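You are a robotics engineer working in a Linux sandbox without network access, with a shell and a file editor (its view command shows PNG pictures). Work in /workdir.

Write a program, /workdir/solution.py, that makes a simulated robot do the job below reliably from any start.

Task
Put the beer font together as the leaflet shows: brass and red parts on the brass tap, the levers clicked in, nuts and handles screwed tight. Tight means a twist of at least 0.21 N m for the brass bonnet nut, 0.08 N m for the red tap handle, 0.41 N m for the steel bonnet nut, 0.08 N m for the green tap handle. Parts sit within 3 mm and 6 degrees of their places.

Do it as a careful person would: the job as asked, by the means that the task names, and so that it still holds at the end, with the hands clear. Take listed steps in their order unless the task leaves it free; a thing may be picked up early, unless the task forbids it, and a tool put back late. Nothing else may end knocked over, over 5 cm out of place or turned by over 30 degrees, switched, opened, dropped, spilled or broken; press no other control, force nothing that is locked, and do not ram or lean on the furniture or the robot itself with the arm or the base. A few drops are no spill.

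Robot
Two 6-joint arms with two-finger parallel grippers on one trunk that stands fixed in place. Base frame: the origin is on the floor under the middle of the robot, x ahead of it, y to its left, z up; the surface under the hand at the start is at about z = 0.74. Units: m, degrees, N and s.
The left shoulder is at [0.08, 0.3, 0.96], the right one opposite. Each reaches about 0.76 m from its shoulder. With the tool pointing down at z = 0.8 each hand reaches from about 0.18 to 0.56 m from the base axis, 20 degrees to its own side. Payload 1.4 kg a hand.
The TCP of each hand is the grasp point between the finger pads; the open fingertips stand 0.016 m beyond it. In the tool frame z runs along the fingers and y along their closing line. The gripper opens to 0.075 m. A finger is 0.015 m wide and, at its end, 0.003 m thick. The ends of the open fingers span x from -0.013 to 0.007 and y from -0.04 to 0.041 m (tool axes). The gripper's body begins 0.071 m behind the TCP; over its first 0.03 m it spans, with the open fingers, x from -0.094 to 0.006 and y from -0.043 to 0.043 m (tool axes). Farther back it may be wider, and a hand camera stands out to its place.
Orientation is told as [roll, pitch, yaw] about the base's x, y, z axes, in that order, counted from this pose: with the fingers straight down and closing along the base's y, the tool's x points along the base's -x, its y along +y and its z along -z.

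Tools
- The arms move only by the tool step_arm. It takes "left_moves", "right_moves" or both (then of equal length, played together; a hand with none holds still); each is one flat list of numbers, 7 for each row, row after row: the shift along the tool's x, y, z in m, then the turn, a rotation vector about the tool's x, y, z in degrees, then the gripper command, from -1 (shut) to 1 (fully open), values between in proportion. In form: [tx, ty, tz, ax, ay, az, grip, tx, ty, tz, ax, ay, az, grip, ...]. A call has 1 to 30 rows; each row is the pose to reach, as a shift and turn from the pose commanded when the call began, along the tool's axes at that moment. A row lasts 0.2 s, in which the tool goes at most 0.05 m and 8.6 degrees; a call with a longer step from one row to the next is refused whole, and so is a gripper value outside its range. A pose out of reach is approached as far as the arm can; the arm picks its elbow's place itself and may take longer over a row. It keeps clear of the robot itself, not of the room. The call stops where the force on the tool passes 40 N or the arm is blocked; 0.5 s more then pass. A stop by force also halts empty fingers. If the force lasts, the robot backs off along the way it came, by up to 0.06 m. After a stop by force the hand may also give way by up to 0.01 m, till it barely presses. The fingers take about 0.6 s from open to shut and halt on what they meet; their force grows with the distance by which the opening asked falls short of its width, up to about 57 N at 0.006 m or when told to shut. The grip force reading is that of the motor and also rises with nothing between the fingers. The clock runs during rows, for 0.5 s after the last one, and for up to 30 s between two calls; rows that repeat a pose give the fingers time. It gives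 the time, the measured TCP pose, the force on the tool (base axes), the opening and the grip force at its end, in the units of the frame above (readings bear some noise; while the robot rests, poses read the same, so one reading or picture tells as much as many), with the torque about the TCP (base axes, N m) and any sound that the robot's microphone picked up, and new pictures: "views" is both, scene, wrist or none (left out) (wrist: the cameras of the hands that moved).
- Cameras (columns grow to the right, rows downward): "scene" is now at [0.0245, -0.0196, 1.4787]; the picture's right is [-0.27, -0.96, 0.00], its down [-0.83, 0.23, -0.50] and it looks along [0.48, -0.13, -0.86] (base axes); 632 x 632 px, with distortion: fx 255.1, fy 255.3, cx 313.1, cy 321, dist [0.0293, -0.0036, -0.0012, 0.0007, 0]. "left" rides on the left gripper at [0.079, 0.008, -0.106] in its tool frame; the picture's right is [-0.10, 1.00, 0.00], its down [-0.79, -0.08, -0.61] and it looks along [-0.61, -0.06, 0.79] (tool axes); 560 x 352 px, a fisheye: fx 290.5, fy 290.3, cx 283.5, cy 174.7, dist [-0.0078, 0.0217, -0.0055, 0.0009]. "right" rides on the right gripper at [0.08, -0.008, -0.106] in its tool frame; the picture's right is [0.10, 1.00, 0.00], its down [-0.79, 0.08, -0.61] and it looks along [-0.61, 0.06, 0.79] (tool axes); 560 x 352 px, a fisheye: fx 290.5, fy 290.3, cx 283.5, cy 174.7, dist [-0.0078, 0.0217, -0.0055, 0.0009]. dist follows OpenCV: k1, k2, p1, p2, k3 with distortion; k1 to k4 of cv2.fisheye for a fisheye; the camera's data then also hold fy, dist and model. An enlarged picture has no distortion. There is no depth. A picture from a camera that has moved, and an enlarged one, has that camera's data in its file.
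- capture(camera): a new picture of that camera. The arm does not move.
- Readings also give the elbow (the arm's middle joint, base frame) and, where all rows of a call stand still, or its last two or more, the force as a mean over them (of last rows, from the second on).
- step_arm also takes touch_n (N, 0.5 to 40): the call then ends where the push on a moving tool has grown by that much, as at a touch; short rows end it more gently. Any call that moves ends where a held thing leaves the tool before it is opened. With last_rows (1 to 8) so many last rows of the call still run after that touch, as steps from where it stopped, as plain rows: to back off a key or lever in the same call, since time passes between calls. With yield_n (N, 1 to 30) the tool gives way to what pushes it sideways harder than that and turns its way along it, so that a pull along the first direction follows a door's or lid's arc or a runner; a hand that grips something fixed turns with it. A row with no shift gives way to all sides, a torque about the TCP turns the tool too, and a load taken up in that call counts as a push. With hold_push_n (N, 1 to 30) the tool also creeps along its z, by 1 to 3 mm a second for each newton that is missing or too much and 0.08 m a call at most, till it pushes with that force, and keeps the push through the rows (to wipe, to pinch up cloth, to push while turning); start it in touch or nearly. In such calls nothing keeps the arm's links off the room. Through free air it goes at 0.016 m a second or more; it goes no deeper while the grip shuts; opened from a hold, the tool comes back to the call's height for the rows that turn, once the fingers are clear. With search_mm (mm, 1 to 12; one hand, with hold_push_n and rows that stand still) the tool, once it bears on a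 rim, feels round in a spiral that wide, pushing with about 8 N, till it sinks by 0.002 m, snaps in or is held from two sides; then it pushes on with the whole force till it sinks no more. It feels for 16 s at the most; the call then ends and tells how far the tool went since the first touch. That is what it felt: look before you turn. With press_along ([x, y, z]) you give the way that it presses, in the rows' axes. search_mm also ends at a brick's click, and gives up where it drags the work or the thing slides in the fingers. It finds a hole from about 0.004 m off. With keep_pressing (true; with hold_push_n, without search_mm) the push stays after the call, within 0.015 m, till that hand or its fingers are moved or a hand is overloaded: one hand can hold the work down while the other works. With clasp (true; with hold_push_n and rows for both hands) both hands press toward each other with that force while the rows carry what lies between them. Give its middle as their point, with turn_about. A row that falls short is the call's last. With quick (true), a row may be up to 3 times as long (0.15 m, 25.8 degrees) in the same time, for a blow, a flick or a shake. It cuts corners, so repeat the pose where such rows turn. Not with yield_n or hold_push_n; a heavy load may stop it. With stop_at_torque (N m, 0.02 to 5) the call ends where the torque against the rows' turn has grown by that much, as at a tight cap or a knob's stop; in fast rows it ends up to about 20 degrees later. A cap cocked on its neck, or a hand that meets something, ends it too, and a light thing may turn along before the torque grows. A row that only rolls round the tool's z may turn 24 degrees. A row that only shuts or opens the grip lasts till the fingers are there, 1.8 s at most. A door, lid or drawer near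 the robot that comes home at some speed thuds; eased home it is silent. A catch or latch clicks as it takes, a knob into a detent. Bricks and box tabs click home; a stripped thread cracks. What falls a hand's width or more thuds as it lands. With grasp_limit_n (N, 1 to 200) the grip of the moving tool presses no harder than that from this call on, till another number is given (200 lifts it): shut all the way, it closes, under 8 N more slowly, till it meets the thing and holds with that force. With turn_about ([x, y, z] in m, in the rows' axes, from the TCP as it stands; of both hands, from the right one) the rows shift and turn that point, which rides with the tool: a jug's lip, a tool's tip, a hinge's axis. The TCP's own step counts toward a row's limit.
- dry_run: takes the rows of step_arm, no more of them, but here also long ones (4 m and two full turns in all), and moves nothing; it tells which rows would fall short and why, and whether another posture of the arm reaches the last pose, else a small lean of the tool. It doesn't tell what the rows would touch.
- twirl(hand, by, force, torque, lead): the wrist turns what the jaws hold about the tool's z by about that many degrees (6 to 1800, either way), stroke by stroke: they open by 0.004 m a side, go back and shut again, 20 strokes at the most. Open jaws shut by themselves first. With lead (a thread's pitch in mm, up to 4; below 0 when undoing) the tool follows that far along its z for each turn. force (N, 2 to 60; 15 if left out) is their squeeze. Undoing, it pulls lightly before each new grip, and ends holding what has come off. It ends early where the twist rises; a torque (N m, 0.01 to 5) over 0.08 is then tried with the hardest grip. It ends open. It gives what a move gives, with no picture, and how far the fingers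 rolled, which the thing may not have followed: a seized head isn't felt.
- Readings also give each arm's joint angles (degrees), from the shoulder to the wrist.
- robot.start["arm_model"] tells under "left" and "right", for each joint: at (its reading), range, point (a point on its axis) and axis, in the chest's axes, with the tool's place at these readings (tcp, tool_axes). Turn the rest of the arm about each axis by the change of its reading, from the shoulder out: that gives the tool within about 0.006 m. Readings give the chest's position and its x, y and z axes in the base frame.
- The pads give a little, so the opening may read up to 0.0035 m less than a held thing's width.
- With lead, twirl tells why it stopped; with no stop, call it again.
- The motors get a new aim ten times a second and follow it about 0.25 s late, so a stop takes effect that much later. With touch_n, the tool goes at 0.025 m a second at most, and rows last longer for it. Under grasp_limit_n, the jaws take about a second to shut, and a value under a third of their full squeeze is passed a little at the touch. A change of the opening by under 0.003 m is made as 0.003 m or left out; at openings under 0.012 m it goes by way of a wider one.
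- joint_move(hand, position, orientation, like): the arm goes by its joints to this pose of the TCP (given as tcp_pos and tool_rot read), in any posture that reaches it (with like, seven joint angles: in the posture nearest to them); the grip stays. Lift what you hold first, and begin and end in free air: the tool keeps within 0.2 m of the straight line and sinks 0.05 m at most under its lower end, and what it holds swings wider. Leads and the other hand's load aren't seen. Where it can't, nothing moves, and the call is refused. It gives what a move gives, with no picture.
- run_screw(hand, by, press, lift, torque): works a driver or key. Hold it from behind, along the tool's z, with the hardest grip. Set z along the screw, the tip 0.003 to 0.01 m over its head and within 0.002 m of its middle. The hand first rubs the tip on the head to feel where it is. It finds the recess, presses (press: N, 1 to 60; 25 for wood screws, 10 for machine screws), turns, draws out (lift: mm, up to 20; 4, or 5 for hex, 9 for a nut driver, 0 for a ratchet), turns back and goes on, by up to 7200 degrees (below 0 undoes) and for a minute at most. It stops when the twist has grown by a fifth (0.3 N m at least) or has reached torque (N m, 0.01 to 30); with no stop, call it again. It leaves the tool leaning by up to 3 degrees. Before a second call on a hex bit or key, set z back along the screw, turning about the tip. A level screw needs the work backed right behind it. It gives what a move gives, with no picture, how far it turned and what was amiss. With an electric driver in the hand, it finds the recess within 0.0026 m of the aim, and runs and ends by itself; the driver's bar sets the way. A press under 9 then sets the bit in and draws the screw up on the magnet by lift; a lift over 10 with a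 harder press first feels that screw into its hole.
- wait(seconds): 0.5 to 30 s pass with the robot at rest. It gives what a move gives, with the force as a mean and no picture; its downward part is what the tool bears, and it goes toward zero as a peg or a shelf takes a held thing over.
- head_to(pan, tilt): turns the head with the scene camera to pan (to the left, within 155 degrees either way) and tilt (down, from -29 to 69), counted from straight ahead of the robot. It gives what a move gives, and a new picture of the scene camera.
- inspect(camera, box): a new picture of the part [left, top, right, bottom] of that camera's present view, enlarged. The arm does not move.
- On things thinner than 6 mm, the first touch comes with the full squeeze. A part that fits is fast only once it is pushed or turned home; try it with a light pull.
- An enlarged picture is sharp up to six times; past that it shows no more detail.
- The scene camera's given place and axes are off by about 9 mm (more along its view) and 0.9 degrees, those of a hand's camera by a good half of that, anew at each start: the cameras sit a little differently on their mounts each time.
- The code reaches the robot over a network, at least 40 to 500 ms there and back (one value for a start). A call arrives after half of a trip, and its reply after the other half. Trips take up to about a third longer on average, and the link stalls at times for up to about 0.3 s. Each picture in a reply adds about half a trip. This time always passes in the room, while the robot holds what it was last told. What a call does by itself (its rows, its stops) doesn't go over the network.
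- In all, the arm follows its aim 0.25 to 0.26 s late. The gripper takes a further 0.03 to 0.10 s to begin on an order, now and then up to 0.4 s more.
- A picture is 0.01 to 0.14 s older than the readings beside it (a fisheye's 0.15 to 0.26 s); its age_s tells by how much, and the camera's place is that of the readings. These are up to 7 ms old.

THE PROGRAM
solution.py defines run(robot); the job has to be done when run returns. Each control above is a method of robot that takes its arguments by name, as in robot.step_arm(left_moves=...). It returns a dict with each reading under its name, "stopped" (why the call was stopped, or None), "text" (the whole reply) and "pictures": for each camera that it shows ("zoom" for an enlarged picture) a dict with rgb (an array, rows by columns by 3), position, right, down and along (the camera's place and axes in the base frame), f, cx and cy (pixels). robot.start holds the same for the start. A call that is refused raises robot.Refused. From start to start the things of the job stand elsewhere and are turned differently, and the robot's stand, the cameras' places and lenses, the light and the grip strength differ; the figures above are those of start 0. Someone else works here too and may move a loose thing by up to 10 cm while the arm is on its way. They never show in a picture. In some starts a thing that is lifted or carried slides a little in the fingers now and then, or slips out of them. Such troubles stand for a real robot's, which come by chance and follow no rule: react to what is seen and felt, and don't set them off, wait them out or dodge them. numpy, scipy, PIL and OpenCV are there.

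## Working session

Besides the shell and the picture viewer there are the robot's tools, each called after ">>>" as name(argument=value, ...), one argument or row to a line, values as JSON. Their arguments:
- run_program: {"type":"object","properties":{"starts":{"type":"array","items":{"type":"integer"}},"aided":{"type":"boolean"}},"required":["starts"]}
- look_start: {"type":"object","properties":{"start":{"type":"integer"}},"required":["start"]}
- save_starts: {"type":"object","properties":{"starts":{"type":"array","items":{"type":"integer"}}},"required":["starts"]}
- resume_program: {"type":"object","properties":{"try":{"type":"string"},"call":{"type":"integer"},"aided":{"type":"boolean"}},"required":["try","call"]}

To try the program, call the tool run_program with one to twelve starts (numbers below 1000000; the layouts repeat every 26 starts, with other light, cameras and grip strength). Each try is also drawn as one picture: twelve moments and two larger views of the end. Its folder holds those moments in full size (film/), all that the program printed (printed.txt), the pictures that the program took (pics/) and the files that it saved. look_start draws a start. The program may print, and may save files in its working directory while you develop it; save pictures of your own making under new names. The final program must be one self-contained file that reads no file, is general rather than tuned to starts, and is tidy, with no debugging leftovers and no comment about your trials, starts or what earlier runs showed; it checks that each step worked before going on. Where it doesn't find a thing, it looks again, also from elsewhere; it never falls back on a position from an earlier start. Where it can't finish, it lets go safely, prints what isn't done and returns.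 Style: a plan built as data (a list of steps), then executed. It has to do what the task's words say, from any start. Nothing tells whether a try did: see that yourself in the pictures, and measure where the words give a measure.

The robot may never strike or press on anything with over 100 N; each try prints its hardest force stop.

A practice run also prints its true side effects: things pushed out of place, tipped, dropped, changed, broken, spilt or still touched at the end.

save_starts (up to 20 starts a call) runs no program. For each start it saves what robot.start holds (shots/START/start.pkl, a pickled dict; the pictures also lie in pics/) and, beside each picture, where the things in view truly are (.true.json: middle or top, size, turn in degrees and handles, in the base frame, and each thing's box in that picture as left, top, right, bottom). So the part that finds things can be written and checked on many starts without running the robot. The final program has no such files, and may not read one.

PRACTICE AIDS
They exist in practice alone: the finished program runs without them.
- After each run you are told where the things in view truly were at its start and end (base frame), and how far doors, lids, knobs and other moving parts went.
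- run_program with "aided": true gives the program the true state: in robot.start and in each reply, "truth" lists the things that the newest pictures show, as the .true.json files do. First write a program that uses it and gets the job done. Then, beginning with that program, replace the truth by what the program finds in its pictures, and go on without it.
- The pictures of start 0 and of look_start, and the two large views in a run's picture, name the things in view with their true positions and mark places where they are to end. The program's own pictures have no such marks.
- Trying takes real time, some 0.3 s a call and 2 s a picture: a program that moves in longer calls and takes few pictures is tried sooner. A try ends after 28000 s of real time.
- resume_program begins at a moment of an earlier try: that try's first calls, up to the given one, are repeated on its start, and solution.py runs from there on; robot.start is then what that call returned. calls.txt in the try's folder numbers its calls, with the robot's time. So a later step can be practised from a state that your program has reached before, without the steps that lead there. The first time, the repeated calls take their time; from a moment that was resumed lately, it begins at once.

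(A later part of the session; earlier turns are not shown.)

```bash
cd /workdir; cat src/c_motion.py; cat dev.py
```

```text
# ---------------------------------------------------------------------------------------------- motion

STIFFNESS = np.array([200, 300, 350, 14, 14, 20])
RUN_UP = np.radians([0.6, 1.2, 1.5, 1.5, 1.2, 1.2])
FAR = 0.03


@dataclass
class Solid:
    """A box, or a drum about its z axis, swollen by a radius; with two zero sides it is a rod."""
    frame: np.ndarray
    half: np.ndarray
    radius: float = 0.0
    drum: bool = False

    def __post_init__(self):
        self.extent = abs(self.frame[:3, :3]) @ self.half + self.radius

    def distance(self, points):
        local = abs((points - self.frame[:3, 3]) @ self.frame[:3, :3])
        if self.drum:
            local[..., 0], local[..., 1] = np.hypot(local[..., 0], local[..., 1]), 0
        over = local - self.half
        return np.linalg.norm(np.maximum(over, 0), axis=-1) + np.minimum(over.max(-1), 0) - self.radius

    def room(self, points, radii):
        return self.distance(points) - radii


class Top(Solid):
    """A table. Its height is well known and a touch does no harm, so less room to it will do."""

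    def room(self, points, radii):
        return 4 * super().room(points, radii) + 8 * MM


def block(frame, low, high, radius=0.0, kind=Solid):
    """A solid between two corners, given in millimetres in a frame."""
    low, high = np.multiply(low, MM), np.multiply(high, MM)
    return kind(frame @ pose((low + high) / 2), np.maximum((high - low) / 2 - radius * MM, 0), radius * MM)


def rod(frame, start, end, radius):
    start, end = np.multiply(start, MM), np.multiply(end, MM)
    return Solid(frame @ along((start + end) / 2, end - start), np.array([0, 0, np.linalg.norm(end - start) / 2]), radius * MM)


FINGER = ((16, -5, 2), (10, -12, 4), (3, -18, 6), (-5, -25, 8), (-14, -34, 11), (-25, -45, 17), (-38, -62, 25), (-50, -99, 36), (-67, -99, 36))


def finger(gap, way, cuts=FINGER):
    """Points in millimetres on one finger, from cuts across it: z, the x of its slanted edge, and its thickness."""
    return [(x, way * (gap / MM / 2 + y), z, 0) for z, back, thick in cuts for x in np.linspace(7, back, 2 + int(-back / 14)) for y in (0, thick)]


def finger_balls(gap):
    return np.array(finger(gap, 1) + finger(gap, -1)) * MM


# Rows of x, y, z and radius, with a margin, in the axes of the tool and of the arm's links.
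HAND_BALLS = MM * np.array([(x, y, -80, 18) for x in (-88, -58, -28, -4) for y in (-34, -12, 12, 34)]
                           + [(-44, 0, z, 38) for z in (-110, -140, -175)] + [(-88, 0, -110, 22)]
                           + [(x, 0, -124, 14) for x in (0, 20, 40, 60)] + [(85, y, -120, 21) for y in (-9, 9)])
LINK_BALLS = {1: MM * np.array([(0, 0, z, 48) for z in range(-240, 1, 48)]),
              2: MM * np.array([(x, 0, 0, 44) for x in range(-240, 1, 40)]),
              3: MM * np.array([(50, 0, 0, 42), (72, 0, 0, 49), (20, 0, 45, 34)])}


def screen(balls, margin=0.7 * MM):
    """The faces of the convex hull around some balls, as something that blocks a camera's view."""
    points = balls[:, None, :3] + (balls[:, None, 3:] + margin) * unit(list(itertools.product((-1, 1), repeat=3))) * 1.3
    return ConvexHull(points.reshape(-1, 3)).equations


def screened(screens, points, eye):
    blocked = np.zeros(len(points), bool)
    for faces in screens:
        there, here = points @ faces[:, :3].T + faces[:, 3], faces[:, :3] @ eye + faces[:, 3]
        share = there / (there - here + 1e-12)
        entry, leave = np.where(there > here, share, 0).max(1), np.where(there < here, share, 1).min(1)
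        blocked |= (np.maximum(entry, 0) < np.minimum(leave, 1)) & (here > 0).any()
    return blocked


def least_distance(frames, balls, solids):
    """How far some balls that ride on a frame stay from all solids, for each of many frames."""
    points = apply(frames, balls[:, :3])
    least = np.full(points.shape[:-2], FAR)
    low, high = (points - balls[:, 3:]).min(-2) - FAR, (points + balls[:, 3:]).max(-2) + FAR
    for solid in solids:
        near = ((solid.frame[:3, 3] + solid.extent > low) & (solid.frame[:3, 3] - solid.extent < high)).all(-1)
        if near.any():
            least[near] = np.minimum(least[near], solid.room(points[near], balls[:, 3]).min(-1))
    return least


class Link:
    """The robot's controls, with the newest of each reading kept."""

    def __init__(self, robot):
        self.robot = robot
        self.readings, self.sounds = dict(robot.start), []

    def call(self, control, **arguments):
        reply = getattr(self.robot, control)(**arguments)
        self.readings.update(reply)
        if reply.get('heard'):
            self.sounds.append(str(reply['heard']))
        return reply

    def pause(self):
        """Let the arms come to rest, so that the next picture shows them where they are read."""
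        self.call('wait', seconds=0.5)


class Hand:
    """One arm with its gripper and camera. Poses given and returned are true ones, not the motors' readings."""

    def __init__(self, link, side, calibration):
        self.link, self.side, self.calibration = link, side, calibration
        self.arm = calibration.arms[side]
        self.grip, self.aim = 1.0, self.read
        self.lens = View(link.robot.start['pictures'][side])
        self.mount = inverse(self.read) @ self.lens.told
        self.reset_aim()

    def reading(self, name):
        return np.array(self.link.readings[f'{self.side}_{name}'], float)

    @property
    def q(self):
        return np.radians(self.reading('joint angles'))[Arm.JOINTS]

    @property
    def read(self):
        return pose(self.reading('tcp_pos'), Rotation.from_euler('xyz', self.reading('tool_rot'), degrees=True).as_matrix() @ TOOL_DOWN)

    @property
    def tool(self):
        return self.calibration.correction(self.side, self.q) @ self.read

    @property
    def gap(self):
        return float(self.reading('finger_gap'))

    def joints(self, tools):
        """The motors' angles that bring the tool to these poses."""
        q = self.arm.solve(tools)
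        return q - self.calibration.error(self.side, q)

    def tools(self, q):
        return self.arm.forward(q + self.calibration.error(self.side, q))

    def slack(self, tools):
        return self.arm.slack(self.joints(tools))

    def clearance(self, tools, gap, solids, load=None):
        """How far fingers, hand, arm and load stay from the solids, and the hand from its own arm, at each pose."""
        links = self.arm.chain(self.arm.solve(tools))[0]
        riders = [(tools, finger_balls(gap)), (tools, HAND_BALLS), (links[2], LINK_BALLS[2]), (links[3], LINK_BALLS[3])]
        least = [least_distance(*rider, solids) for rider in riders + ([] if load is None else [(tools, load)])]
        own = rod(np.eye(4), (0, 0, -330), (0, 0, -60), 50).distance(apply(inverse(links[1]) @ tools, HAND_BALLS[:, :3]))
        return np.min(least + [(own - HAND_BALLS[:, 3]).min(-1)], 0)

    def solids(self):
        """This arm as something for the other one to keep clear of."""
        links, tool = self.arm.chain(self.arm.solve(self.tool))
        return [rod(links[1], (0, 0, -330), (0, 0, 0), 60), rod(links[2], (-245, 0, 0), (0, 0, 0), 55),
                rod(links[3], (0, 0, 0), (75, 0, 0), 55), block(tool, (-110, -65, -210), (110, 65, 25))]

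    def follow(self, tools, lead=0.0, **options):
        """Aim at the poses in turn, a row each; lead is by how much the joints are aimed beyond them."""
        return self.send(self.joints(np.reshape(tools, (-1, 4, 4))) + lead, **options)

    def give(self, forces):
        """How far the soft joints give way to each of some forces on the tool."""
        return np.atleast_2d(forces) @ self.arm.jacobian(self.q[None])[0, :3] / STIFFNESS

    def press(self, forces):
        """Push with the forces in turn, a row each, and then ease off."""
        return self.send(self.arm.solve(self.aim) + self.give([*forces, (0, 0, 0)]))

    @property
    def lead(self):
        """By how much the joints are aimed beyond where sag and friction have left them."""
        return self.arm.solve(self.aim) - self.joints(self.tool)

    def send(self, q, **options):
        """Pass through aims that are given as the motors' angles; returns why the arm stopped short, or None."""
        aims = self.arm.forward(q)
        aims = np.concatenate([line(a, b, 0.045, 8.2 * DEG) for a, b in zip([self.aim, *aims], aims)])
        for first in range(0, len(aims), 30):
            steps = inverse(self.aim) @ aims[first:first + 30]
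            stop = self.step(np.c_[steps[:, :3, 3], np.degrees(rotation_vector(steps[:, :3, :3]))], **options)
            if stop:
                return stop
            self.aim = aims[first:first + 30][-1]
        return None

    def step(self, moves, **options):
        """Send rows of shifts and turns with the present grip; returns why the arm stopped short, or None."""
        rows = np.c_[moves, np.full(len(moves), self.grip)]
        reply = self.link.call('step_arm', **{f'{self.side}_moves': rows.ravel().tolist()}, **options)
        stop = reply['stopped'] or 'out of reach' in reply['text'] and 'out of reach'
        if stop:
            self.reset_aim()
        return stop or None

    def reset_aim(self):
        """Rows count from the last aim, so set that to a known pose: the one that is read now."""
        self.aim = self.read
        with contextlib.suppress(self.link.robot.Refused):
            self.link.call('joint_move', hand=self.side, position=self.reading('tcp_pos').tolist(),
                           orientation=self.reading('tool_rot').tolist(), like=self.reading('joint angles').tolist())

    def move(self, goal, step=0.02):
        """Go straight to a pose, keeping the present lead, which makes up for sag and friction."""
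        unhindered(self.follow(line(self.tool, goal, step), self.lead))

    def come_down(self, goal, lead=0.0):
        """Reach a pose from just above it. Each joint comes from the same side every time, so friction leaves the same miss."""
        q = self.joints(goal)
        back = self.joints(shifted(goal, UP * 10 * MM)) - q
        back = np.where(back < 0, -1, 1) * np.maximum(abs(back), RUN_UP)
        sways = self.arm.jacobian(q[None])[0, :3]
        back[[0, 4, 5]] = RUN_UP[[0, 4, 5]] * [1, -np.sign(sways[:, 0] @ sways[:, 4]), 1]
        unhindered(self.send(q + lead + np.outer([1, 1, 0.75, 0.5, 0.3, 0.12, 0], back)))

    def work_fingers(self, grip, rows, **options):
        """Set the grip while the arm stands still, once more if that call is cut short."""
        self.grip = float(np.clip(grip, -1, 1))
        if self.step(np.zeros((rows, 6)), **options):
            self.step(np.zeros((rows, 6)), **options)

    def open(self, gap):
        self.work_fingers(2 * gap / FULL_GAP - 1, 2)

    def squeeze(self, force):
        self.work_fingers(-1, 3, grasp_limit_n=force)

    def route(self, goal, gap, solids, load=None, margin=0.015):
        """Poses along a free way to the goal, found by joining random waypoints to both ends; or None."""
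        ends = np.array([self.q, self.joints(goal)])
        room = self.clearance(self.tools(ends), gap, solids, load) - 2 * MM

        def between(a, b):
            return np.linspace(a, b, 2 + int(abs(b - a).sum() / (3 * DEG)))

        def free(a, b):
            q = between(a, b)
            needed = np.minimum(margin, (room + 0.02 * abs(q[:, None] - ends).sum(-1)).min(1))
            return all((self.clearance(self.tools(q[::k]), gap, solids, load) >= needed[::k]).all() for k in (6, 1))

        random, trees = np.random.default_rng(0), [[[ends[0]]], [[ends[1]]]]
        for attempt in range(400):
            spread = min(attempt, 60) * 0.5 * DEG
            via = ends[0] + random.random() * (ends[1] - ends[0]) + spread * (random.normal(size=6) - [0, 0.8, 0.4, 0, 0, 0])
            if attempt and self.arm.slack(via) < 3 * DEG:
                continue
            nearest = [min(tree, key=lambda way: abs(way[-1] - via).sum()) for tree in trees]
            joined = [free(way[-1], via) for way in nearest]
            if all(joined):
                way = nearest[0] + [via] + nearest[1][::-1]
                return thin_out(self.tool, self.tools(np.concatenate([between(a, b) for a, b in zip(way, way[1:])])))
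            for tree, way, ok in zip(trees, nearest, joined):
                if ok:
                    tree.append(way + [via])
        return None

    def look(self, point=None, half=0.05):
        """A picture from the hand's camera: all of its view, or what lies within half of a point."""
        if point is None:
            view = View(self.link.call('capture', camera=self.side)['pictures'][self.side])
        else:
            box = zoom_box(self.lens, self.camera(self.tool), point, half)
            view = View(self.link.call('inspect', camera=self.side, box=box)['pictures']['zoom'])
        view.frame, view.screens = self.camera(self.tool), self.screens(self.tool)[:5]
        return view

    def screens(self, tool):
        """Fingers, palm, wrist and arm as things that block a camera's view."""
        pieces = [finger(self.gap, way, cuts) for way in (1, -1) for cuts in (FINGER[:6], FINGER[5:])]
        pieces += [[(x, y, z, 0) for x in (-99, 7) for y in (-46, 46) for z in (-67, -92)], [(-44, 0, z, 32) for z in (-110, -190)]]
        pieces = [np.c_[apply(tool, piece[:, :3]), piece[:, 3]] for piece in (np.array(piece) * MM for piece in pieces)]
        joints = np.array([[*link[:3, 3], 0.045] for link in self.arm.chain(self.arm.solve(tool))[0]])
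        return [screen(piece) for piece in pieces + [joints[k:k + 2] for k in range(3)]]

    def camera(self, tools):
        return tools @ self.mount @ small_pose(self.calibration.seats[self.side])


class Head:
    """The scene camera, turned to the bench once and left there."""

    def __init__(self, link, calibration):
        self.link, self.calibration = link, calibration
        self.lens = View(link.call('head_to', pan=0, tilt=60)['pictures']['scene'])

    @property
    def frame(self):
        return self.lens.told @ small_pose(self.calibration.head)

    def look(self, point=None, half=None):
        if point is None:
            view = View(self.link.call('capture', camera='scene')['pictures']['scene'])
        else:
            view = View(self.link.call('inspect', camera='scene', box=zoom_box(self.lens, self.frame, point, half))['pictures']['zoom'])
        view.frame = self.frame
        return view


def unhindered(stop):
    if stop:
        raise Trouble(f'the arm did not get there: {stop}')


def thin_out(start, tools, step=0.04, turn=8 * DEG):
    """As few of the closely spaced poses as a row's limits allow."""
    kept = [start]
    for tool, following in zip(tools, tools[1:]):
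        change = inverse(kept[-1]) @ following
        if np.linalg.norm(change[:3, 3]) > step or np.linalg.norm(rotation_vector(change[:3, :3])) > turn:
            kept.append(tool)
    return np.array(kept[1:] + [tools[-1]])


def zoom_box(lens, frame, point, half):
    middle = lens.project(np.asarray(point, float), frame)
    reach = min(lens.focal[0] * half / np.linalg.norm(point - frame[:3, 3]), lens.size.min() / 2 - 1)
    middle = np.clip(middle, reach, lens.size - 1 - reach)
    return [int(round(v)) for v in (*(middle - reach), *(middle + reach))]

# ---- dev helpers
import pickle,sys,time,os
from PIL import Image
np.set_printoptions(precision=1,suppress=True,linewidth=220)
LOG=[];BASE=[0];OUT=[];SHOTS=[];FITS=[]
_print=print
def note(*a):
    OUT.append(' '.join(['[%d]'%(BASE[0]+len(LOG))]+[str(x) for x in a]))
def print(*a,**k): note('PRINT',*a);_print(OUT[-1][:110])
_call=Link.call
def _logged(self,control,**a):
    r=_call(self,control,**a)
    d={k:v for k,v in r.items() if k not in('pictures','arm_model')}
    d['call']=control;d['args']=a;LOG.append(d)
    odd=[l for l in r['text'].split('\n') if l.startswith(('heard','stopped','the ')) or 'out of reach' in l]
    if odd: note('  !!',control,' | '.join(odd)[:200])
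    return r
Link.call=_logged
def draw2(v,items,size=330):
    im=(255*(v.rgb/255.)**0.75).astype(np.uint8)
    for (shape,frame),c in zip(items,((0,255,255),(255,0,255),(255,255,0))):
        p,t=visible_edges(shape,frame,v.position,2*MM);p=apply(frame,p);p=p[~screened(v.screens,p,v.position)]
        for u in v.project(p): cv2.circle(im,tuple(int(x) for x in np.round(np.clip(u,-9,9999)*16)),18,c,-1,cv2.LINE_AA,4)
    if v.frame[2,1]>0: im=im[::-1,::-1]
    return cv2.resize(im,(size,size),interpolation=cv2.INTER_AREA)
_fit=fit
def fit(views,shape,frame,ways,centre=(0,0,0),*a,**k):
    t=time.process_time();P,s=_fit(views,shape,frame,ways,centre,*a,**k);who=sys._getframe(1)
    if who.f_code.co_name.startswith('<'): who=who.f_back
    who=who.f_code.co_name
    if who not in('lying_loose','find_holders','on_holders','find_font'):
        enc=lambda sh:[(type(p).__name__,{k:v for k,v in p.__dict__.items() if k!='section'}) for p in sh]
        if all(type(v) is View for v in views): FITS.append(dict(n=BASE[0]+len(LOG),who=who,views=[v.__dict__|dict(rgb=int(v.rgb.sum(dtype=np.int64)),fields={}) for v in views],shape=enc(shape),frame=frame,ways=ways,centre=centre,a=a,cover=[(enc(s),f) for s,f in k.get('cover',())],P=P,s=s))
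        note('    fit',who,'%.2f'%s,'d',(apply(P,centre)-apply(frame,centre))*1000,'r',rotation_vector(P[:3,:3]@frame[:3,:3].T)/DEG,'%.1fs'%(time.process_time()-t))
        if who not in('register','sight_bench_from') and (who!='height_on_tap' or not sys._getframe(1).f_locals['fits']) and (who!='refit' or len(a[0])==2):
            for v in views:
                im=draw2(v,[(shape,P)]+list(k.get('cover',()))[:1]*(who!='spot_on_bench'));cv2.putText(im,'%d %s %.2f'%(BASE[0]+len(LOG),who,s),(3,12),0,0.42,(255,255,0),1,cv2.LINE_AA);SHOTS.append((BASE[0]+len(LOG),cv2.imencode('.jpg',im[...,::-1])[1]))
    return P,s
NAMES={'badge':'beer badge','lever':'tap lever','ring':'bearing ring','nut':'bonnet nut','collar':'collar','handle':'tap handle'}
def true_of(job,part,near=None):
    c=[t for t in job.link.readings.get('truth',[]) if t['name']==f'{part.colour} {NAMES[part.kind]}']
    if near is not None: c.sort(key=lambda t:np.linalg.norm(np.array(t['centre'])-near))
    return c[0] if c else None
def tt(job,part,near=None):
    t=true_of(job,part,near);return t and 'true %s yaw %s tilt %s'%(t['centre'],t['yaw'],t['tilt'])
def hl(T): return 'head %.0f lean %.0f side %.0f'%(np.degrees(np.arctan2(-T[0,1],T[1,1])),np.degrees(np.arccos(-T[2,2])),np.degrees(np.arcsin(T[2,1])))
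def hook(cls,name,after):
    f=getattr(cls,name)
    def g(self,*a,**k):
        r=f(self,*a,**k);after(self,r,*a,**k);return r
    setattr(cls,name,g)
def _way(p,w): w.hand and note('  way',p.part,w.hand.side,'tap' if w.to_tap else 'REGRASP','m %.2f'%w.merit,'w %.0f'%(w.grip.width*1000),'at',p.part.middle*1000,'take',hl(w.source@w.grip.tool),'leave',hl(w.target@w.grip.tool))
hook(Planner,'way',_way)
def _obs(j,seen,*a):
    h=j.hold.way.hand;rel=j.hold.frame[:3,3]-j.hold.way.target[:3,3]
    note('  seen',rel*1000,'tilt',j.hold.frame[:2,2]/DEG,'err',j.hold.error*1000,'F',h.reading('contact_force'),'gap %.1f'%(h.gap*1000),tt(j,j.hold.part,j.hold.frame[:3,3]))
hook(Job,'observe',_obs)
hook(Job,'post_spotter',lambda j,r,*a:note('  spotter','head' if r is j.head else hl(r.tool)))
hook(Job,'height_on_tap',lambda j,r,part,eyes,h,*a:note('  on tap %.1f (%.1f) score %.2f'%(r[0]*1000,h*1000,r[1]),tt(j,part,j.scene.mount(part)[:3,3])))
hook(Hand,'squeeze',lambda h,r,f:note('    squeeze',f,'gap %.1f'%(h.gap*1000),'F',h.reading('contact_force'),hl(h.tool)))
hook(Hand,'come_down',lambda h,r,goal,*a:note('    settle miss',(h.tool-goal)[:3,3]*1000,'lead',h.lead/DEG))
hook(Calibration,'fit',lambda c,r,*a:note('  calibration rms %.2f'%r,len(c.sights),'head',c.head*np.r_[[1000]*3,[1/DEG]*3],*[c.seats[s]*np.r_[[1000]*3,[1/DEG]*3] for s in PARKED]))
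def _follow(h,r,tools,lead=0,**k):
    if k or (np.ndim(lead) and len(tools)==2 and np.allclose(tools[0],tools[1]) and h.grip==-1):
        F,M=h.reading('contact_force'),h.reading('wrist_torque');note('    turn',hl(h.tool),'F',F,'Mz %.2f'%M[2],'miss',(h.tool-tools[-1])[:3,3]*1000,(r or '')[:50])
hook(Hand,'follow',_follow)
hook(Job,'tighten',lambda j,r,h,*a:note('  tighten %.2f'%r,[(t['name'][-6:],t['yaw']) for t in j.link.readings.get('truth',[]) if t['centre'][2]>0.9 and abs(t['centre'][1]-h.tool[1,3])<0.05 and ('nut' in t['name'] or 'handle' in t['name'])]))
def _survey(sc,r,head):
    T={}
    for d in LOG[-12:]:
        for t in d.get('truth',[]): T[t['name'],t['centre'][1]>sc.font[1,3] and 'ring' in t['name']]=t
    o=[]
    for p in sc.parts.values():
        if p.fitted: continue
        c=[t for t in T.values() if t['name']==f'{p.colour} {NAMES[p.kind]}']
        if p.frame is None: o.append(f'{p}: NONE');continue
        e=min([p.middle-t['centre'] for t in c],key=np.linalg.norm,default=None)
        o.append(f'{p.tap[0]}{p.kind[:3]} '+('?' if e is None else str(np.round(e*1000).astype(int))))
    note('  survey font',sc.font[:3,3]*1000,len(sc.holders),' '.join(o))
hook(Scene,'survey',_survey)
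def save_state(job,k):
    sc=job.scene;b=sc.bench
    pickle.dump(dict(n=BASE[0]+len(LOG),k=k,cal=(job.calibration.head,job.calibration.flex,job.calibration.zeros,job.calibration.seats),font=sc.font,leaflet=sc.leaflet,holders=sc.holders,
        parts={key:(p.frame,p.fitted) for key,p in sc.parts.items()},hands=[(h.grip,h.aim,h.mount) for h in job.hands],told=job.head.lens.told,readings={k:v for k,v in job.link.readings.items() if k not in('pictures',)}),open(f'state{k}.pkl','wb'))
    if k==1: save_fixed(job)
def save_fixed(job):
    b=job.scene.bench;f=b.fields;b.fields={};pickle.dump(dict(bench={k:(v.astype(np.uint8) if k in('rgb','seen') else v) for k,v in b.__dict__.items() if k!='points'},head=job.head.lens.__dict__|dict(fields={}),lenses=[h.lens.__dict__|dict(fields={}) for h in job.hands],arms={s:a.__dict__ for s,a in job.calibration.arms.items()}),open('fixed.pkl','wb'));b.fields=f
def make(cls,d):
    o=object.__new__(cls);o.__dict__.update(d);return o
def load_state(robot,run,k,fixed=None):
    S=pickle.load(open(f'/workdir/runs/{run}/state{k}.pkl','rb'));X=pickle.load(open(f'/workdir/runs/{fixed or run}/fixed.pkl','rb'));BASE[0]=S['n']
    link=make(Link,dict(robot=robot,readings={**S['readings'],**(robot.start if robot else {})},sounds=[]));cal=Calibration({s:make(Arm,d) for s,d in X['arms'].items()});cal.head,cal.flex,cal.zeros,cal.seats=S['cal']
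    hands=[make(Hand,dict(link=link,side=s,calibration=cal,arm=cal.arms[s],grip=g,aim=a,mount=m,lens=make(View,l))) for s,(g,a,m),l in zip(PARKED,S['hands'],X['lenses'])]
    sc=Scene();sc.font,sc.leaflet,sc.holders=S['font'],S['leaflet'],S['holders'];b=sc.bench=make(BenchMap,X['bench']);b.points=b.place(np.stack(np.meshgrid(*map(np.arange,b.size)),-1))
    for key,(f,fitted) in S['parts'].items(): sc.parts[key].frame,sc.parts[key].fitted=f,fitted
    job=make(Job,dict(link=link,calibration=cal,hands=hands,scene=sc,head=make(Head,dict(link=link,calibration=cal,lens=make(View,X['head']))),hold=None,calibrated=True,attempt=0))
    return job
def _step(name):
    f=getattr(Job,name)
    def g(self,*a):
        k=PLAN.index((name,*a));note('STEP',k,describe(name,*a),'clock',self.link.readings['clock'],'cpu %.0f'%time.process_time())
        r=f(self,*a);save_state(self,k+1);flush();return r
    setattr(Job,name,g)
for _n in('prepare','fit','screw','finish'): _step(_n)
def flush():
    open('notes.txt','w').write('\n'.join(OUT)+'\n');pickle.dump(SHOTS,open('shots.pkl','wb'));pickle.dump(FITS,open('fits.pkl','wb'))
def run(robot):
    try: main(robot)
    except Exception:
        import traceback;note(traceback.format_exc());_print(traceback.format_exc()[-600:])
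    finally: note('END clock',LOG and LOG[-1].get('clock'),'cpu %.0f'%time.process_time());flush();pickle.dump(LOG,open('log.pkl','wb'))
```

```bash
cd /workdir; for s in 4 7; do echo == $s; ls runs/037_start$s | head -30; tail -5 runs/037_start$s/printed.txt | cut -c1-300; tail -3 runs/037_start$s/calls.txt | cut -c1-200; tail -4 runs/037_start$s/notes.txt | cut -c1-200; done; du -sh runs; df -h /workdir | tail -1; free -m
```

```text
== 4
calls.txt
film
film.png
pics
printed.txt
solution.py
99 128.6 s inspect
100 128.7 s inspect
101 128.8 s inspect
== 7
calls.txt
film
film.png
fits.pkl
fixed.pkl
notes.txt
pics
printed.txt
shots.pkl
solution.py
state1.pkl
state2.pkl
state3.pkl
[221] PRINT fit the brass lever: the arm did not get there: stopped in row 6 (right hand): the held thing left
[224] PRINT fit the brass lever: it slipped from the fingers
234 385.8 s inspect
235 386.0 s inspect
236 386.2 s inspect
[196]     fit height_on_tap 0.22 d [ 0.2  0.  -0.6] r [ 0.4  1.4 -0. ] 0.3s
[196]     fit height_on_tap 0.22 d [-0.   0.3 -1.2] r [-0.8  2.2  0. ] 0.3s
[196]     fit height_on_tap 0.15 d [-0.   0.4 -0.6] r [-0.6  2.4  0. ] 0.3s
[196]   on tap -17.0 (-16.5) score 0.61 true [0.662, -0.152, 1.017] yaw -91.0 tilt 0
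1.7G	runs
/dev/vda        252G  3.4G   78G   5% /
               total        used        free      shared  buff/cache   available
Mem:            3984         373        3504          13         335        3611
Swap:              0           0           0tail: cannot open 'runs/037_start4/notes.txt' for reading: No such file or directory
```

```bash
cd /workdir; cat src/d_vision.py src/e_models.py
```

```text
# ---------------------------------------------------------------------------------------------- shapes and their edges

class Lathe:
    """A turned body about the z axis of a frame, from its cross-section: (radius, height) corners in millimetres."""
    GRID = 0.1 * MM

    def __init__(self, corners, frame=np.eye(4), smooth=()):
        self.corners, self.frame, self.smooth = np.array(corners, float) * MM, frame, smooth
        self.low = self.corners[:, 1].min() - 5 * self.GRID
        cells = np.round((self.corners - [0, self.low]) / self.GRID).astype(np.int32)
        section = cv2.fillPoly(np.zeros(cells.max(0)[::-1] + 6, np.uint8), [cells], 1)
        self.section = cv2.erode(section, np.ones((5, 5), np.uint8)) > 0

    def solid(self, frame):
        (_, low), (radius, high) = self.corners.min(0), self.corners.max(0)
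        return Solid(frame @ self.frame @ pose(UP * (low + high) / 2), np.array([radius, radius, (high - low) / 2]), drum=True)

    def contains(self, points):
        local = apply(inverse(self.frame), points)
        column, row = np.hypot(local[:, 0], local[:, 1]) / self.GRID, (local[:, 2] - self.low) / self.GRID
        return self.section[np.clip(row, 0, len(self.section) - 1).astype(int), np.minimum(column, self.section.shape[1] - 1).astype(int)]

    def edges(self, eye, spacing):
        """Points and tangents along the rims and along the outline that an eye sees."""
        x, y, z = apply(inverse(self.frame), eye)
        points, tangents = [], []
        for k, (radius, height) in enumerate(self.corners):
            if radius and k not in self.smooth:
                a = np.linspace(0, 2 * np.pi, int(2 * np.pi * radius / spacing) + 1, endpoint=False)
                points.append(np.c_[radius * np.cos(a), radius * np.sin(a), height + 0 * a])
                tangents.append(np.c_[-np.sin(a), np.cos(a), 0 * a])
        for (r0, z0), (r1, z1) in zip(self.corners, self.corners[1:]):
            cosine = (r0 + (z - z0) * (r1 - r0) / (z1 - z0)) / max(np.hypot(x, y), 1e-9) if z1 > z0 and r0 else 2
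            for a in np.arctan2(y, x) + np.arccos(cosine) * np.array([1, -1]) if abs(cosine) < 1 else ():
                ends = np.array([[r * np.cos(a), r * np.sin(a), h] for r, h in ((r0, z0), (r1, z1))])
                points.append(dots(*ends, spacing))
                tangents.append(unit(ends[1] - ends[0]) + 0 * points[-1])
        return apply(self.frame, np.concatenate(points)), np.concatenate(tangents) @ self.frame[:3, :3].T


class Brick:
    """A box between two corners in millimetres."""

    def __init__(self, low, high):
        self.low, self.high = np.multiply(low, MM), np.multiply(high, MM)

    def solid(self, frame):
        return block(frame, self.low / MM, self.high / MM)

    def contains(self, points):
        return ((points > self.low + 0.2 * MM) & (points < self.high - 0.2 * MM)).all(-1)

    def edges(self, eye, spacing):
        corners = np.array(list(itertools.product(*zip(self.low, self.high))))
        return strokes([(a, b) for a, b in itertools.combinations(corners, 2) if (a != b).sum() == 1], spacing)


class Wire:
    """A line through some corners in millimetres. It hides nothing."""

    def __init__(self, corners):
        self.corners = np.multiply(corners, MM)

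    def contains(self, points):
        return np.zeros(len(points), bool)

    def edges(self, eye, spacing):
        return strokes(list(zip(self.corners, self.corners[1:])), spacing)


def strokes(pairs, spacing):
    """Points and tangents along straight lines between pairs of ends."""
    points = [dots(a, b, spacing) for a, b in pairs]
    return np.concatenate(points), np.concatenate([unit(b - a) + 0 * p for (a, b), p in zip(pairs, points)])


def dots(start, end, spacing):
    count = int(round(np.linalg.norm(end - start) / spacing))
    return start + (np.arange(count)[:, None] + 0.5) / max(count, 1) * (end - start)


def skin(shape, spacing=5 * MM):
    """Points all round a shape."""
    return np.concatenate([piece.edges(eye, spacing)[0] for piece in shape for eye in ([9, 0, 0], [0, 9, 0])])


def hidden(points, eye, things, reach=0.15):
    """Which points an eye can't see because one of some things, each a shape and its pose, is in between."""
    steps = np.linspace(0, 1, 36) ** 1.7 * reach
    probes = (points[:, None] + unit(eye - points)[:, None] * steps[:, None]).reshape(-1, 3)
    inside = np.zeros(len(probes), bool)
    for shape, frame in things:
        local = apply(inverse(frame), probes)
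        for piece in shape:
            inside |= piece.contains(local)
    return inside.reshape(len(points), len(steps)).any(1)


def visible_edges(shape, frame, eye, spacing, cover=()):
    """The edges of a shape (a list of pieces), in its own frame, that neither itself nor the covering things hide."""
    points, tangents = map(np.concatenate, zip(*(piece.edges(apply(inverse(frame), eye), spacing) for piece in shape)))
    seen = ~hidden(apply(frame, points), eye, [(shape, frame), *cover])
    return points[seen], tangents[seen]


def slopes(light, blur):
    """For each pixel how steeply the light changes, as a vector with twice the angle of that way."""
    light = cv2.GaussianBlur(light, (0, 0), blur)
    gx, gy = cv2.Sobel(light, -1, 1, 0) / 8, cv2.Sobel(light, -1, 0, 1) / 8
    return np.dstack([(gx * gx - gy * gy).mean(-1), (2 * gx * gy).mean(-1)])


def edge_field(view, blur):
    """For each pixel how surely an edge passes close by, as such a vector. The soft edges of shadows count little."""
    if not view.fields:
        light = np.log(view.rgb.astype(np.float32) + 12)
        tensor = slopes(light, 1.1)
        power, wide = np.linalg.norm(tensor, axis=-1) + 1e-9, np.linalg.norm(slopes(light, 4), axis=-1)
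        ridge = (power / cv2.dilate(power, np.ones((3, 3), np.uint8))) ** 2 * np.clip(1.3 - 1.6 * wide / power, 0, 1)
        view.fields[0] = tensor * (ridge / (power + 0.025 ** 2))[..., None]
    level = max(0.7, 2 ** (round(2 * np.log2(blur)) / 2))
    if level not in view.fields:
        spread = cv2.GaussianBlur(view.fields[0], (0, 0), level) * np.hypot(level, 0.7) * 1.4
        view.fields[level] = spread / np.maximum(np.linalg.norm(spread, axis=-1, keepdims=True), 1)
    return view.fields[level]


def agreement(view, points, tangents, frames, blur):
    """For each pose and edge point, from -1 to 1, how well the picture shows that edge; blur is in metres."""
    places = apply(frames, points)
    pixels = view.project(places)
    way = unit(view.project(places + 0.3 * MM * tangents @ np.swapaxes(frames[..., :3, :3], -1, -2)) - pixels)
    scale = view.focal[0] / np.median(np.linalg.norm(places - view.position, axis=-1))
    values = sample(edge_field(view, blur * scale), pixels)
    return view.inside(pixels, 2) * (values[..., 0] * (way[..., 1] ** 2 - way[..., 0] ** 2) - 2 * values[..., 1] * way[..., 0] * way[..., 1])


class Match:
    """Scores poses of a shape against pictures. What is visible is settled once, at a nearby pose, and edges
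    that crowd together there share their weight."""

    def __init__(self, views, shape, frame, spacing, cover=()):
        self.sights = []
        for view in views:
            points, tangents = visible_edges(shape, frame, view.position, spacing, cover)
            places = apply(frame, points)
            seen = view.inside(view.project(places), 4) & ~screened(view.screens, places, view.position)
            if seen.sum() >= 8:
                rays = unit(places[seen] - view.position) * np.linalg.norm(frame[:3, 3] - view.position)
                weights = 1 / np.exp(-(cdist(rays, rays) / spacing) ** 2).sum(1)
                self.sights.append((view, points[seen], tangents[seen], weights / weights.sum()))

    def score(self, frames, blur):
        scores = [agreement(view, points, tangents, frames, blur) @ weights for view, points, tangents, weights in self.sights]
        return np.mean(scores, 0) if scores else 0 * frames[..., 0, 0]


def moved(frame, centre, changes):
    """A pose shifted and turned about one of its points by each row of six numbers, in base axes."""
    changes = np.asarray(changes, float)
    return shifted(turned(frame, apply(frame, centre), rotation(changes[..., 3:])), changes[..., :3])


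def fit(views, shape, frame, freedom, centre=(0, 0, 0), blurs=(1.5 * MM, 0.6 * MM, 0.2 * MM), spacing=1.5 * MM, cover=(), pull=0.004):
    """The pose near a guess at which a shape's edges fit the pictures best, and its score.

    Each row of freedom is one way in which the guess may be off, at its usual size.
    """
    random, freedom = np.random.default_rng(0), np.atleast_2d(freedom)
    best, spread = np.zeros(len(freedom)), np.eye(len(freedom))
    for stage, blur in enumerate(blurs):
        match = Match(views, shape, moved(frame, centre, best @ freedom), spacing, cover)
        for turn in range(5):
            tries = random.multivariate_normal(best, spread, 90 if stage or turn else 150 * len(freedom))
            tries[0] = best
            scores = match.score(moved(frame, centre, tries @ freedom), blur)
            order = np.argsort(pull * (tries ** 2).sum(1) - scores)
            best, score = tries[order[0]], scores[order[0]]
            offsets = tries[order[:14]] - best
            spread = 0.25 * spread * (turn > 0 or stage > 0) + offsets.T @ offsets / 14 + 1e-6 * np.eye(len(best))
    return moved(frame, centre, best @ freedom), float(score)


def freedom(shift=(0, 0, 0), turn=(0, 0, 0), axes=np.eye(3)):
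    """Rows for fit: shifts in millimetres along the given axes and turns in degrees about them."""
    rows = np.diag(np.r_[np.multiply(shift, MM), np.multiply(turn, DEG)]) @ np.kron(np.eye(2), axes.T)
    return rows[abs(rows).sum(1) > 0]


def tint(rgb, colour):
    """How surely each pixel has a colour, from 0 to 1."""
    red, green, blue = np.moveaxis(np.log(rgb.astype(np.float32) + 8), -1, 0)
    warm, yellow = red - green, green - blue
    grey = (0.3 - np.hypot(warm, yellow)) / 0.15
    conditions = {'red': [(warm - 0.9 * yellow - 0.45) / 0.25],
                  'green': [(-warm - 0.1) / 0.2, (yellow - 0.1) / 0.15],
                  'brass': [(yellow - 0.5 * warm - 0.27) / 0.1, (warm + 0.05) / 0.1],
                  'steel': [grey],
                  'white': [grey, (green - 4.3) / 0.3],
                  'black': [grey + 1, (4.6 - green) / 0.3]}
    return np.clip(np.min(conditions[colour], 0), 0, 1)


def outline(view, points):
    """The convex outline of some points in a picture."""
    return cv2.convexHull(np.round(np.clip(view.project(points), -1e4, 1e4)).astype(np.int32))


def painted(view, points, colour, band=0):
    """The share of a colour within the outline of some points or, with a band of so many pixels, round it."""
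    hull = outline(view, points)
    left, top, width, height = cv2.boundingRect(np.clip(np.r_[hull - band, hull + band], 0, view.size - 1).astype(np.int32))
    area = cv2.fillConvexPoly(np.zeros((height, width), np.uint8), hull - [left, top], 1)
    if band:
        area = cv2.dilate(area, np.ones((2 * band + 1,) * 2, np.uint8)) - area
    return float((tint(view.rgb[top:top + height, left:left + width], colour) * area).sum() / max(area.sum(), 1))


def templates(view, shape, frame, spacing, stride):
    """Weights for a shape's edges and colour, weights for edges that run on beyond its ends, and the pixel at which both begin."""
    points, tangents = visible_edges(shape, frame, view.position, spacing)
    low, high = points[:, 2].min(), points[:, 2].max()
    beyond = points + UP * 0.45 * (high - low) * np.sign(points[:, 2:] - (low + high) / 2)
    runs_on = (frame[2, 2] < 0.7) & (abs(tangents[:, 2]) > 0.7) & ((beyond[:, 2] < low) | (beyond[:, 2] > high))
    layer = np.repeat([0, 1], [len(points), runs_on.sum()])
    points, tangents = np.r_[points, beyond[runs_on]], np.r_[tangents, tangents[runs_on]]
    pixels = view.project(apply(frame, points)) / stride
    way = unit(view.project(apply(frame, points + MM * tangents)) / stride - pixels)
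    corner = np.floor(pixels.min(0)).astype(int) - 4
    columns, rows = np.round(pixels - corner).astype(int).T
    out = np.zeros((2, rows.max() + 5, columns.max() + 5, 3), np.float32)
    out[layer, rows, columns, :2] = np.c_[way[:, 1] ** 2 - way[:, 0] ** 2, -2 * way[:, 0] * way[:, 1]]
    out /= np.linalg.norm(out[0], axis=-1).sum()
    inner = cv2.fillConvexPoly(np.zeros(out.shape[1:3], np.uint8), outline(view, apply(frame, skin(shape[:1]))) // stride - corner, 1)
    rim = cv2.dilate(inner, np.ones((7, 7), np.uint8)) - inner
    out[0, ..., 2] = 0.6 * (inner / inner.sum() - rim / rim.sum())
    return out, corner


def search(bench, shape, stances, colour, blur, count, trust=1.0, cell=0.2):
    """The poses on the whole bench map at which a shape's edges and colour fit best, in any of some stances, and their scores.

    Trust weighs the two layers of the edge field and the colour, pixel by pixel.
    """
    stride = max(1, round(blur / bench.step))
    layers = np.dstack([edge_field(bench, blur / bench.step), cv2.blur(tint(bench.rgb, colour), (stride, stride))])
    coloured = ndimage.maximum_filter(cv2.blur(layers[::stride, ::stride, 2], (3, 3)), 25) > 0.4
    layers = (layers * trust)[::stride, ::stride].astype(np.float32)
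    best, choice = np.zeros(coloured.shape), np.zeros(coloured.shape, int)
    side = int(cell / bench.step / stride)
    for row, column in itertools.product(range(0, len(layers), side), range(0, layers.shape[1], side)):
        middle, window = np.array([column, row]) + side // 2, np.s_[row:row + side, column:column + side]
        for k, stance in enumerate(stances if coloured[window].any() else ()):
            weights, corner = templates(bench, shape, shifted(stance, bench.place(middle * stride) * [1, 1, 0]), 1.5 * blur, stride)
            size = np.add(best[window].shape, weights.shape[1:3]) - 1
            patch = cv2.warpAffine(layers, np.c_[np.eye(2), side // 2 - corner], size[::-1])
            itself, beyond = (cv2.matchTemplate(patch, layer, cv2.TM_CCORR) for layer in weights)
            scores = (itself - np.maximum(beyond, 0)) * coloured[window]
            choice[window][scores > best[window]] = k
            best[window] = np.maximum(best[window], scores)
    peaks = np.argwhere((best == ndimage.maximum_filter(best, 9)) & (best > 0))
    peaks = tuple(peaks[np.argsort(-best[tuple(peaks.T)])[:count]].T)
    return shifted(stances[choice[peaks]], bench.place(np.array(peaks[::-1]).T * stride) * [1, 1, 0]), best[peaks]


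# ---------------------------------------------------------------------------------------------- the things of the job

def at_mm(x=0, y=0, z=0, axis=None):
    return pose(np.array([x, y, z]) * MM) if axis is None else along(np.array([x, y, z]) * MM, axis)


def drum(start, end, radius):
    length = np.linalg.norm(np.subtract(end, start))
    return Lathe([(0, 0), (radius, 0), (radius, length), (0, length)], at_mm(*start, np.subtract(end, start)))


def raised(shape, height):
    """A turned shape, moved along its axis by some millimetres."""
    return [Lathe(piece.corners / MM + [0, height], smooth=piece.smooth) for piece in shape]


def fingertips(gap):
    """The outline of both fingertips as a hand's own camera sees it, in the tool's frame."""
    corners = np.array([(-17.2, 0, 2.2), (-4.7, 0, 16.3), (4.6, 0, 16.1), (6.2, 1.2, 15), (6.6, 2.4, 13.9), (7, 4.55, 0.1), (7, 6.4, -10.4)])
    return [Wire((corners + [0, gap / MM / 2, 0]) * [1, way, 1]) for way in (1, -1)]


SHAPES = {
    'badge': [Lathe([(0, -3), (26, -3), (27.45, -3), (31, -3), (31, 3), (0, 3)], at_mm(z=52, axis=(1, 0, 0))), Brick((-2, -12, 0), (2, 12, 24))],
    'lever': [Lathe([(0, 0), (4.9, 0), (7.5, 3), (7.5, 14), (3.95, 16.6), (3.95, 39.5), (4.4, 40), (4.4, 53), (3.4, 54), (0, 54)], smooth=[3, 4, 5, 6, 7])],
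    'ring': [Lathe([(4.8, 0), (11, 0.3), (11, 4.4), (10.4, 5), (5.75, 5), (4.8, 4.2)])],
    'nut': [Lathe([(13, 0), (15.5, 0), (16, 0.5), (16, 17), (15, 18), (5.1, 18), (5.1, 15), (12, 15), (12, 1)], smooth=[1, 7, 8])],
    'collar': [Lathe([(4.9, 0), (10.5, 0), (10.3, 7), (9.9, 8.8), (8.8, 10), (5.4, 10), (4.9, 9.3)], smooth=[2, 3])],
    'handle': [Lathe([(0, 16), (9.3, 16), (13.9, 84), (13.1, 90), (10.7, 93.5), (7, 95), (0, 95)], smooth=range(7)),
               Lathe([(5.8, 0), (10, 0.1), (10, 16.3), (0, 16.3), (0, 14), (4.75, 14), (4.75, 0.9)], smooth=[5])],
}

# The font's frame lies on the bench, midway below the necks of the two taps.
NECKS = {'brass': at_mm(0, 62, 236), 'steel': at_mm(0, -62, 236)}
SOCKET_FROM_NECK = at_mm(85, 0, 16)
NECK = [Lathe([(7.85, -22), (12.8, -22), (12.8, -14.8), (11.8, -14.8), (11.8, -1), (10.85, 0), (8.9, 0), (7.85, -1)], smooth=[0, 1, 3, 4])]
SOCKET = [Brick((-6, -15.7, -18), (6, 15.7, 0))]
TAP = [drum((-26, 0, -31), (56, 0, -31), 14), drum((-20, 0, -37), (-35, 0, -53), 8), drum((-35, 0, -50), (-42, 0, -80), 8)]
PLATE = [Brick((-104, -125, 0), (126, 125, 5)), Brick((-96, -112, 5), (13, 112, 23))]
TOWER = [drum((86, 0, 5), (86, 0, 12), 41), drum((86, 0, 5), (86, 0, 205), 28), drum((86, -108, 205), (86, 108, 205), 32)]
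FRONT, WALL = -225, 190
LEAFLET = [Brick((0, -210, 0), (3, 210, 306))]
LEAFLET_LEAN = 13.5 * DEG
HOLDERS = {
    'ring': [Brick((-25, -78, 0), (25, 78, 15)), drum((0, 59, 15), (0, 59, 34), 10), drum((0, -50, 15), (0, -50, 25), 4), drum((0, 5, 15), (0, 5, 25), 7)],
    'badge': [Brick((-25, -65, 0), (25, 65, 15)), Brick((-6, -46, 15), (6, -14, 30)), drum((0, 41, 15), (0, 41, 30), 4)],
}
ON_HOLDER = {'ring': at_mm(0, 5, 25), 'badge': at_mm(0, -30, 16)}
```

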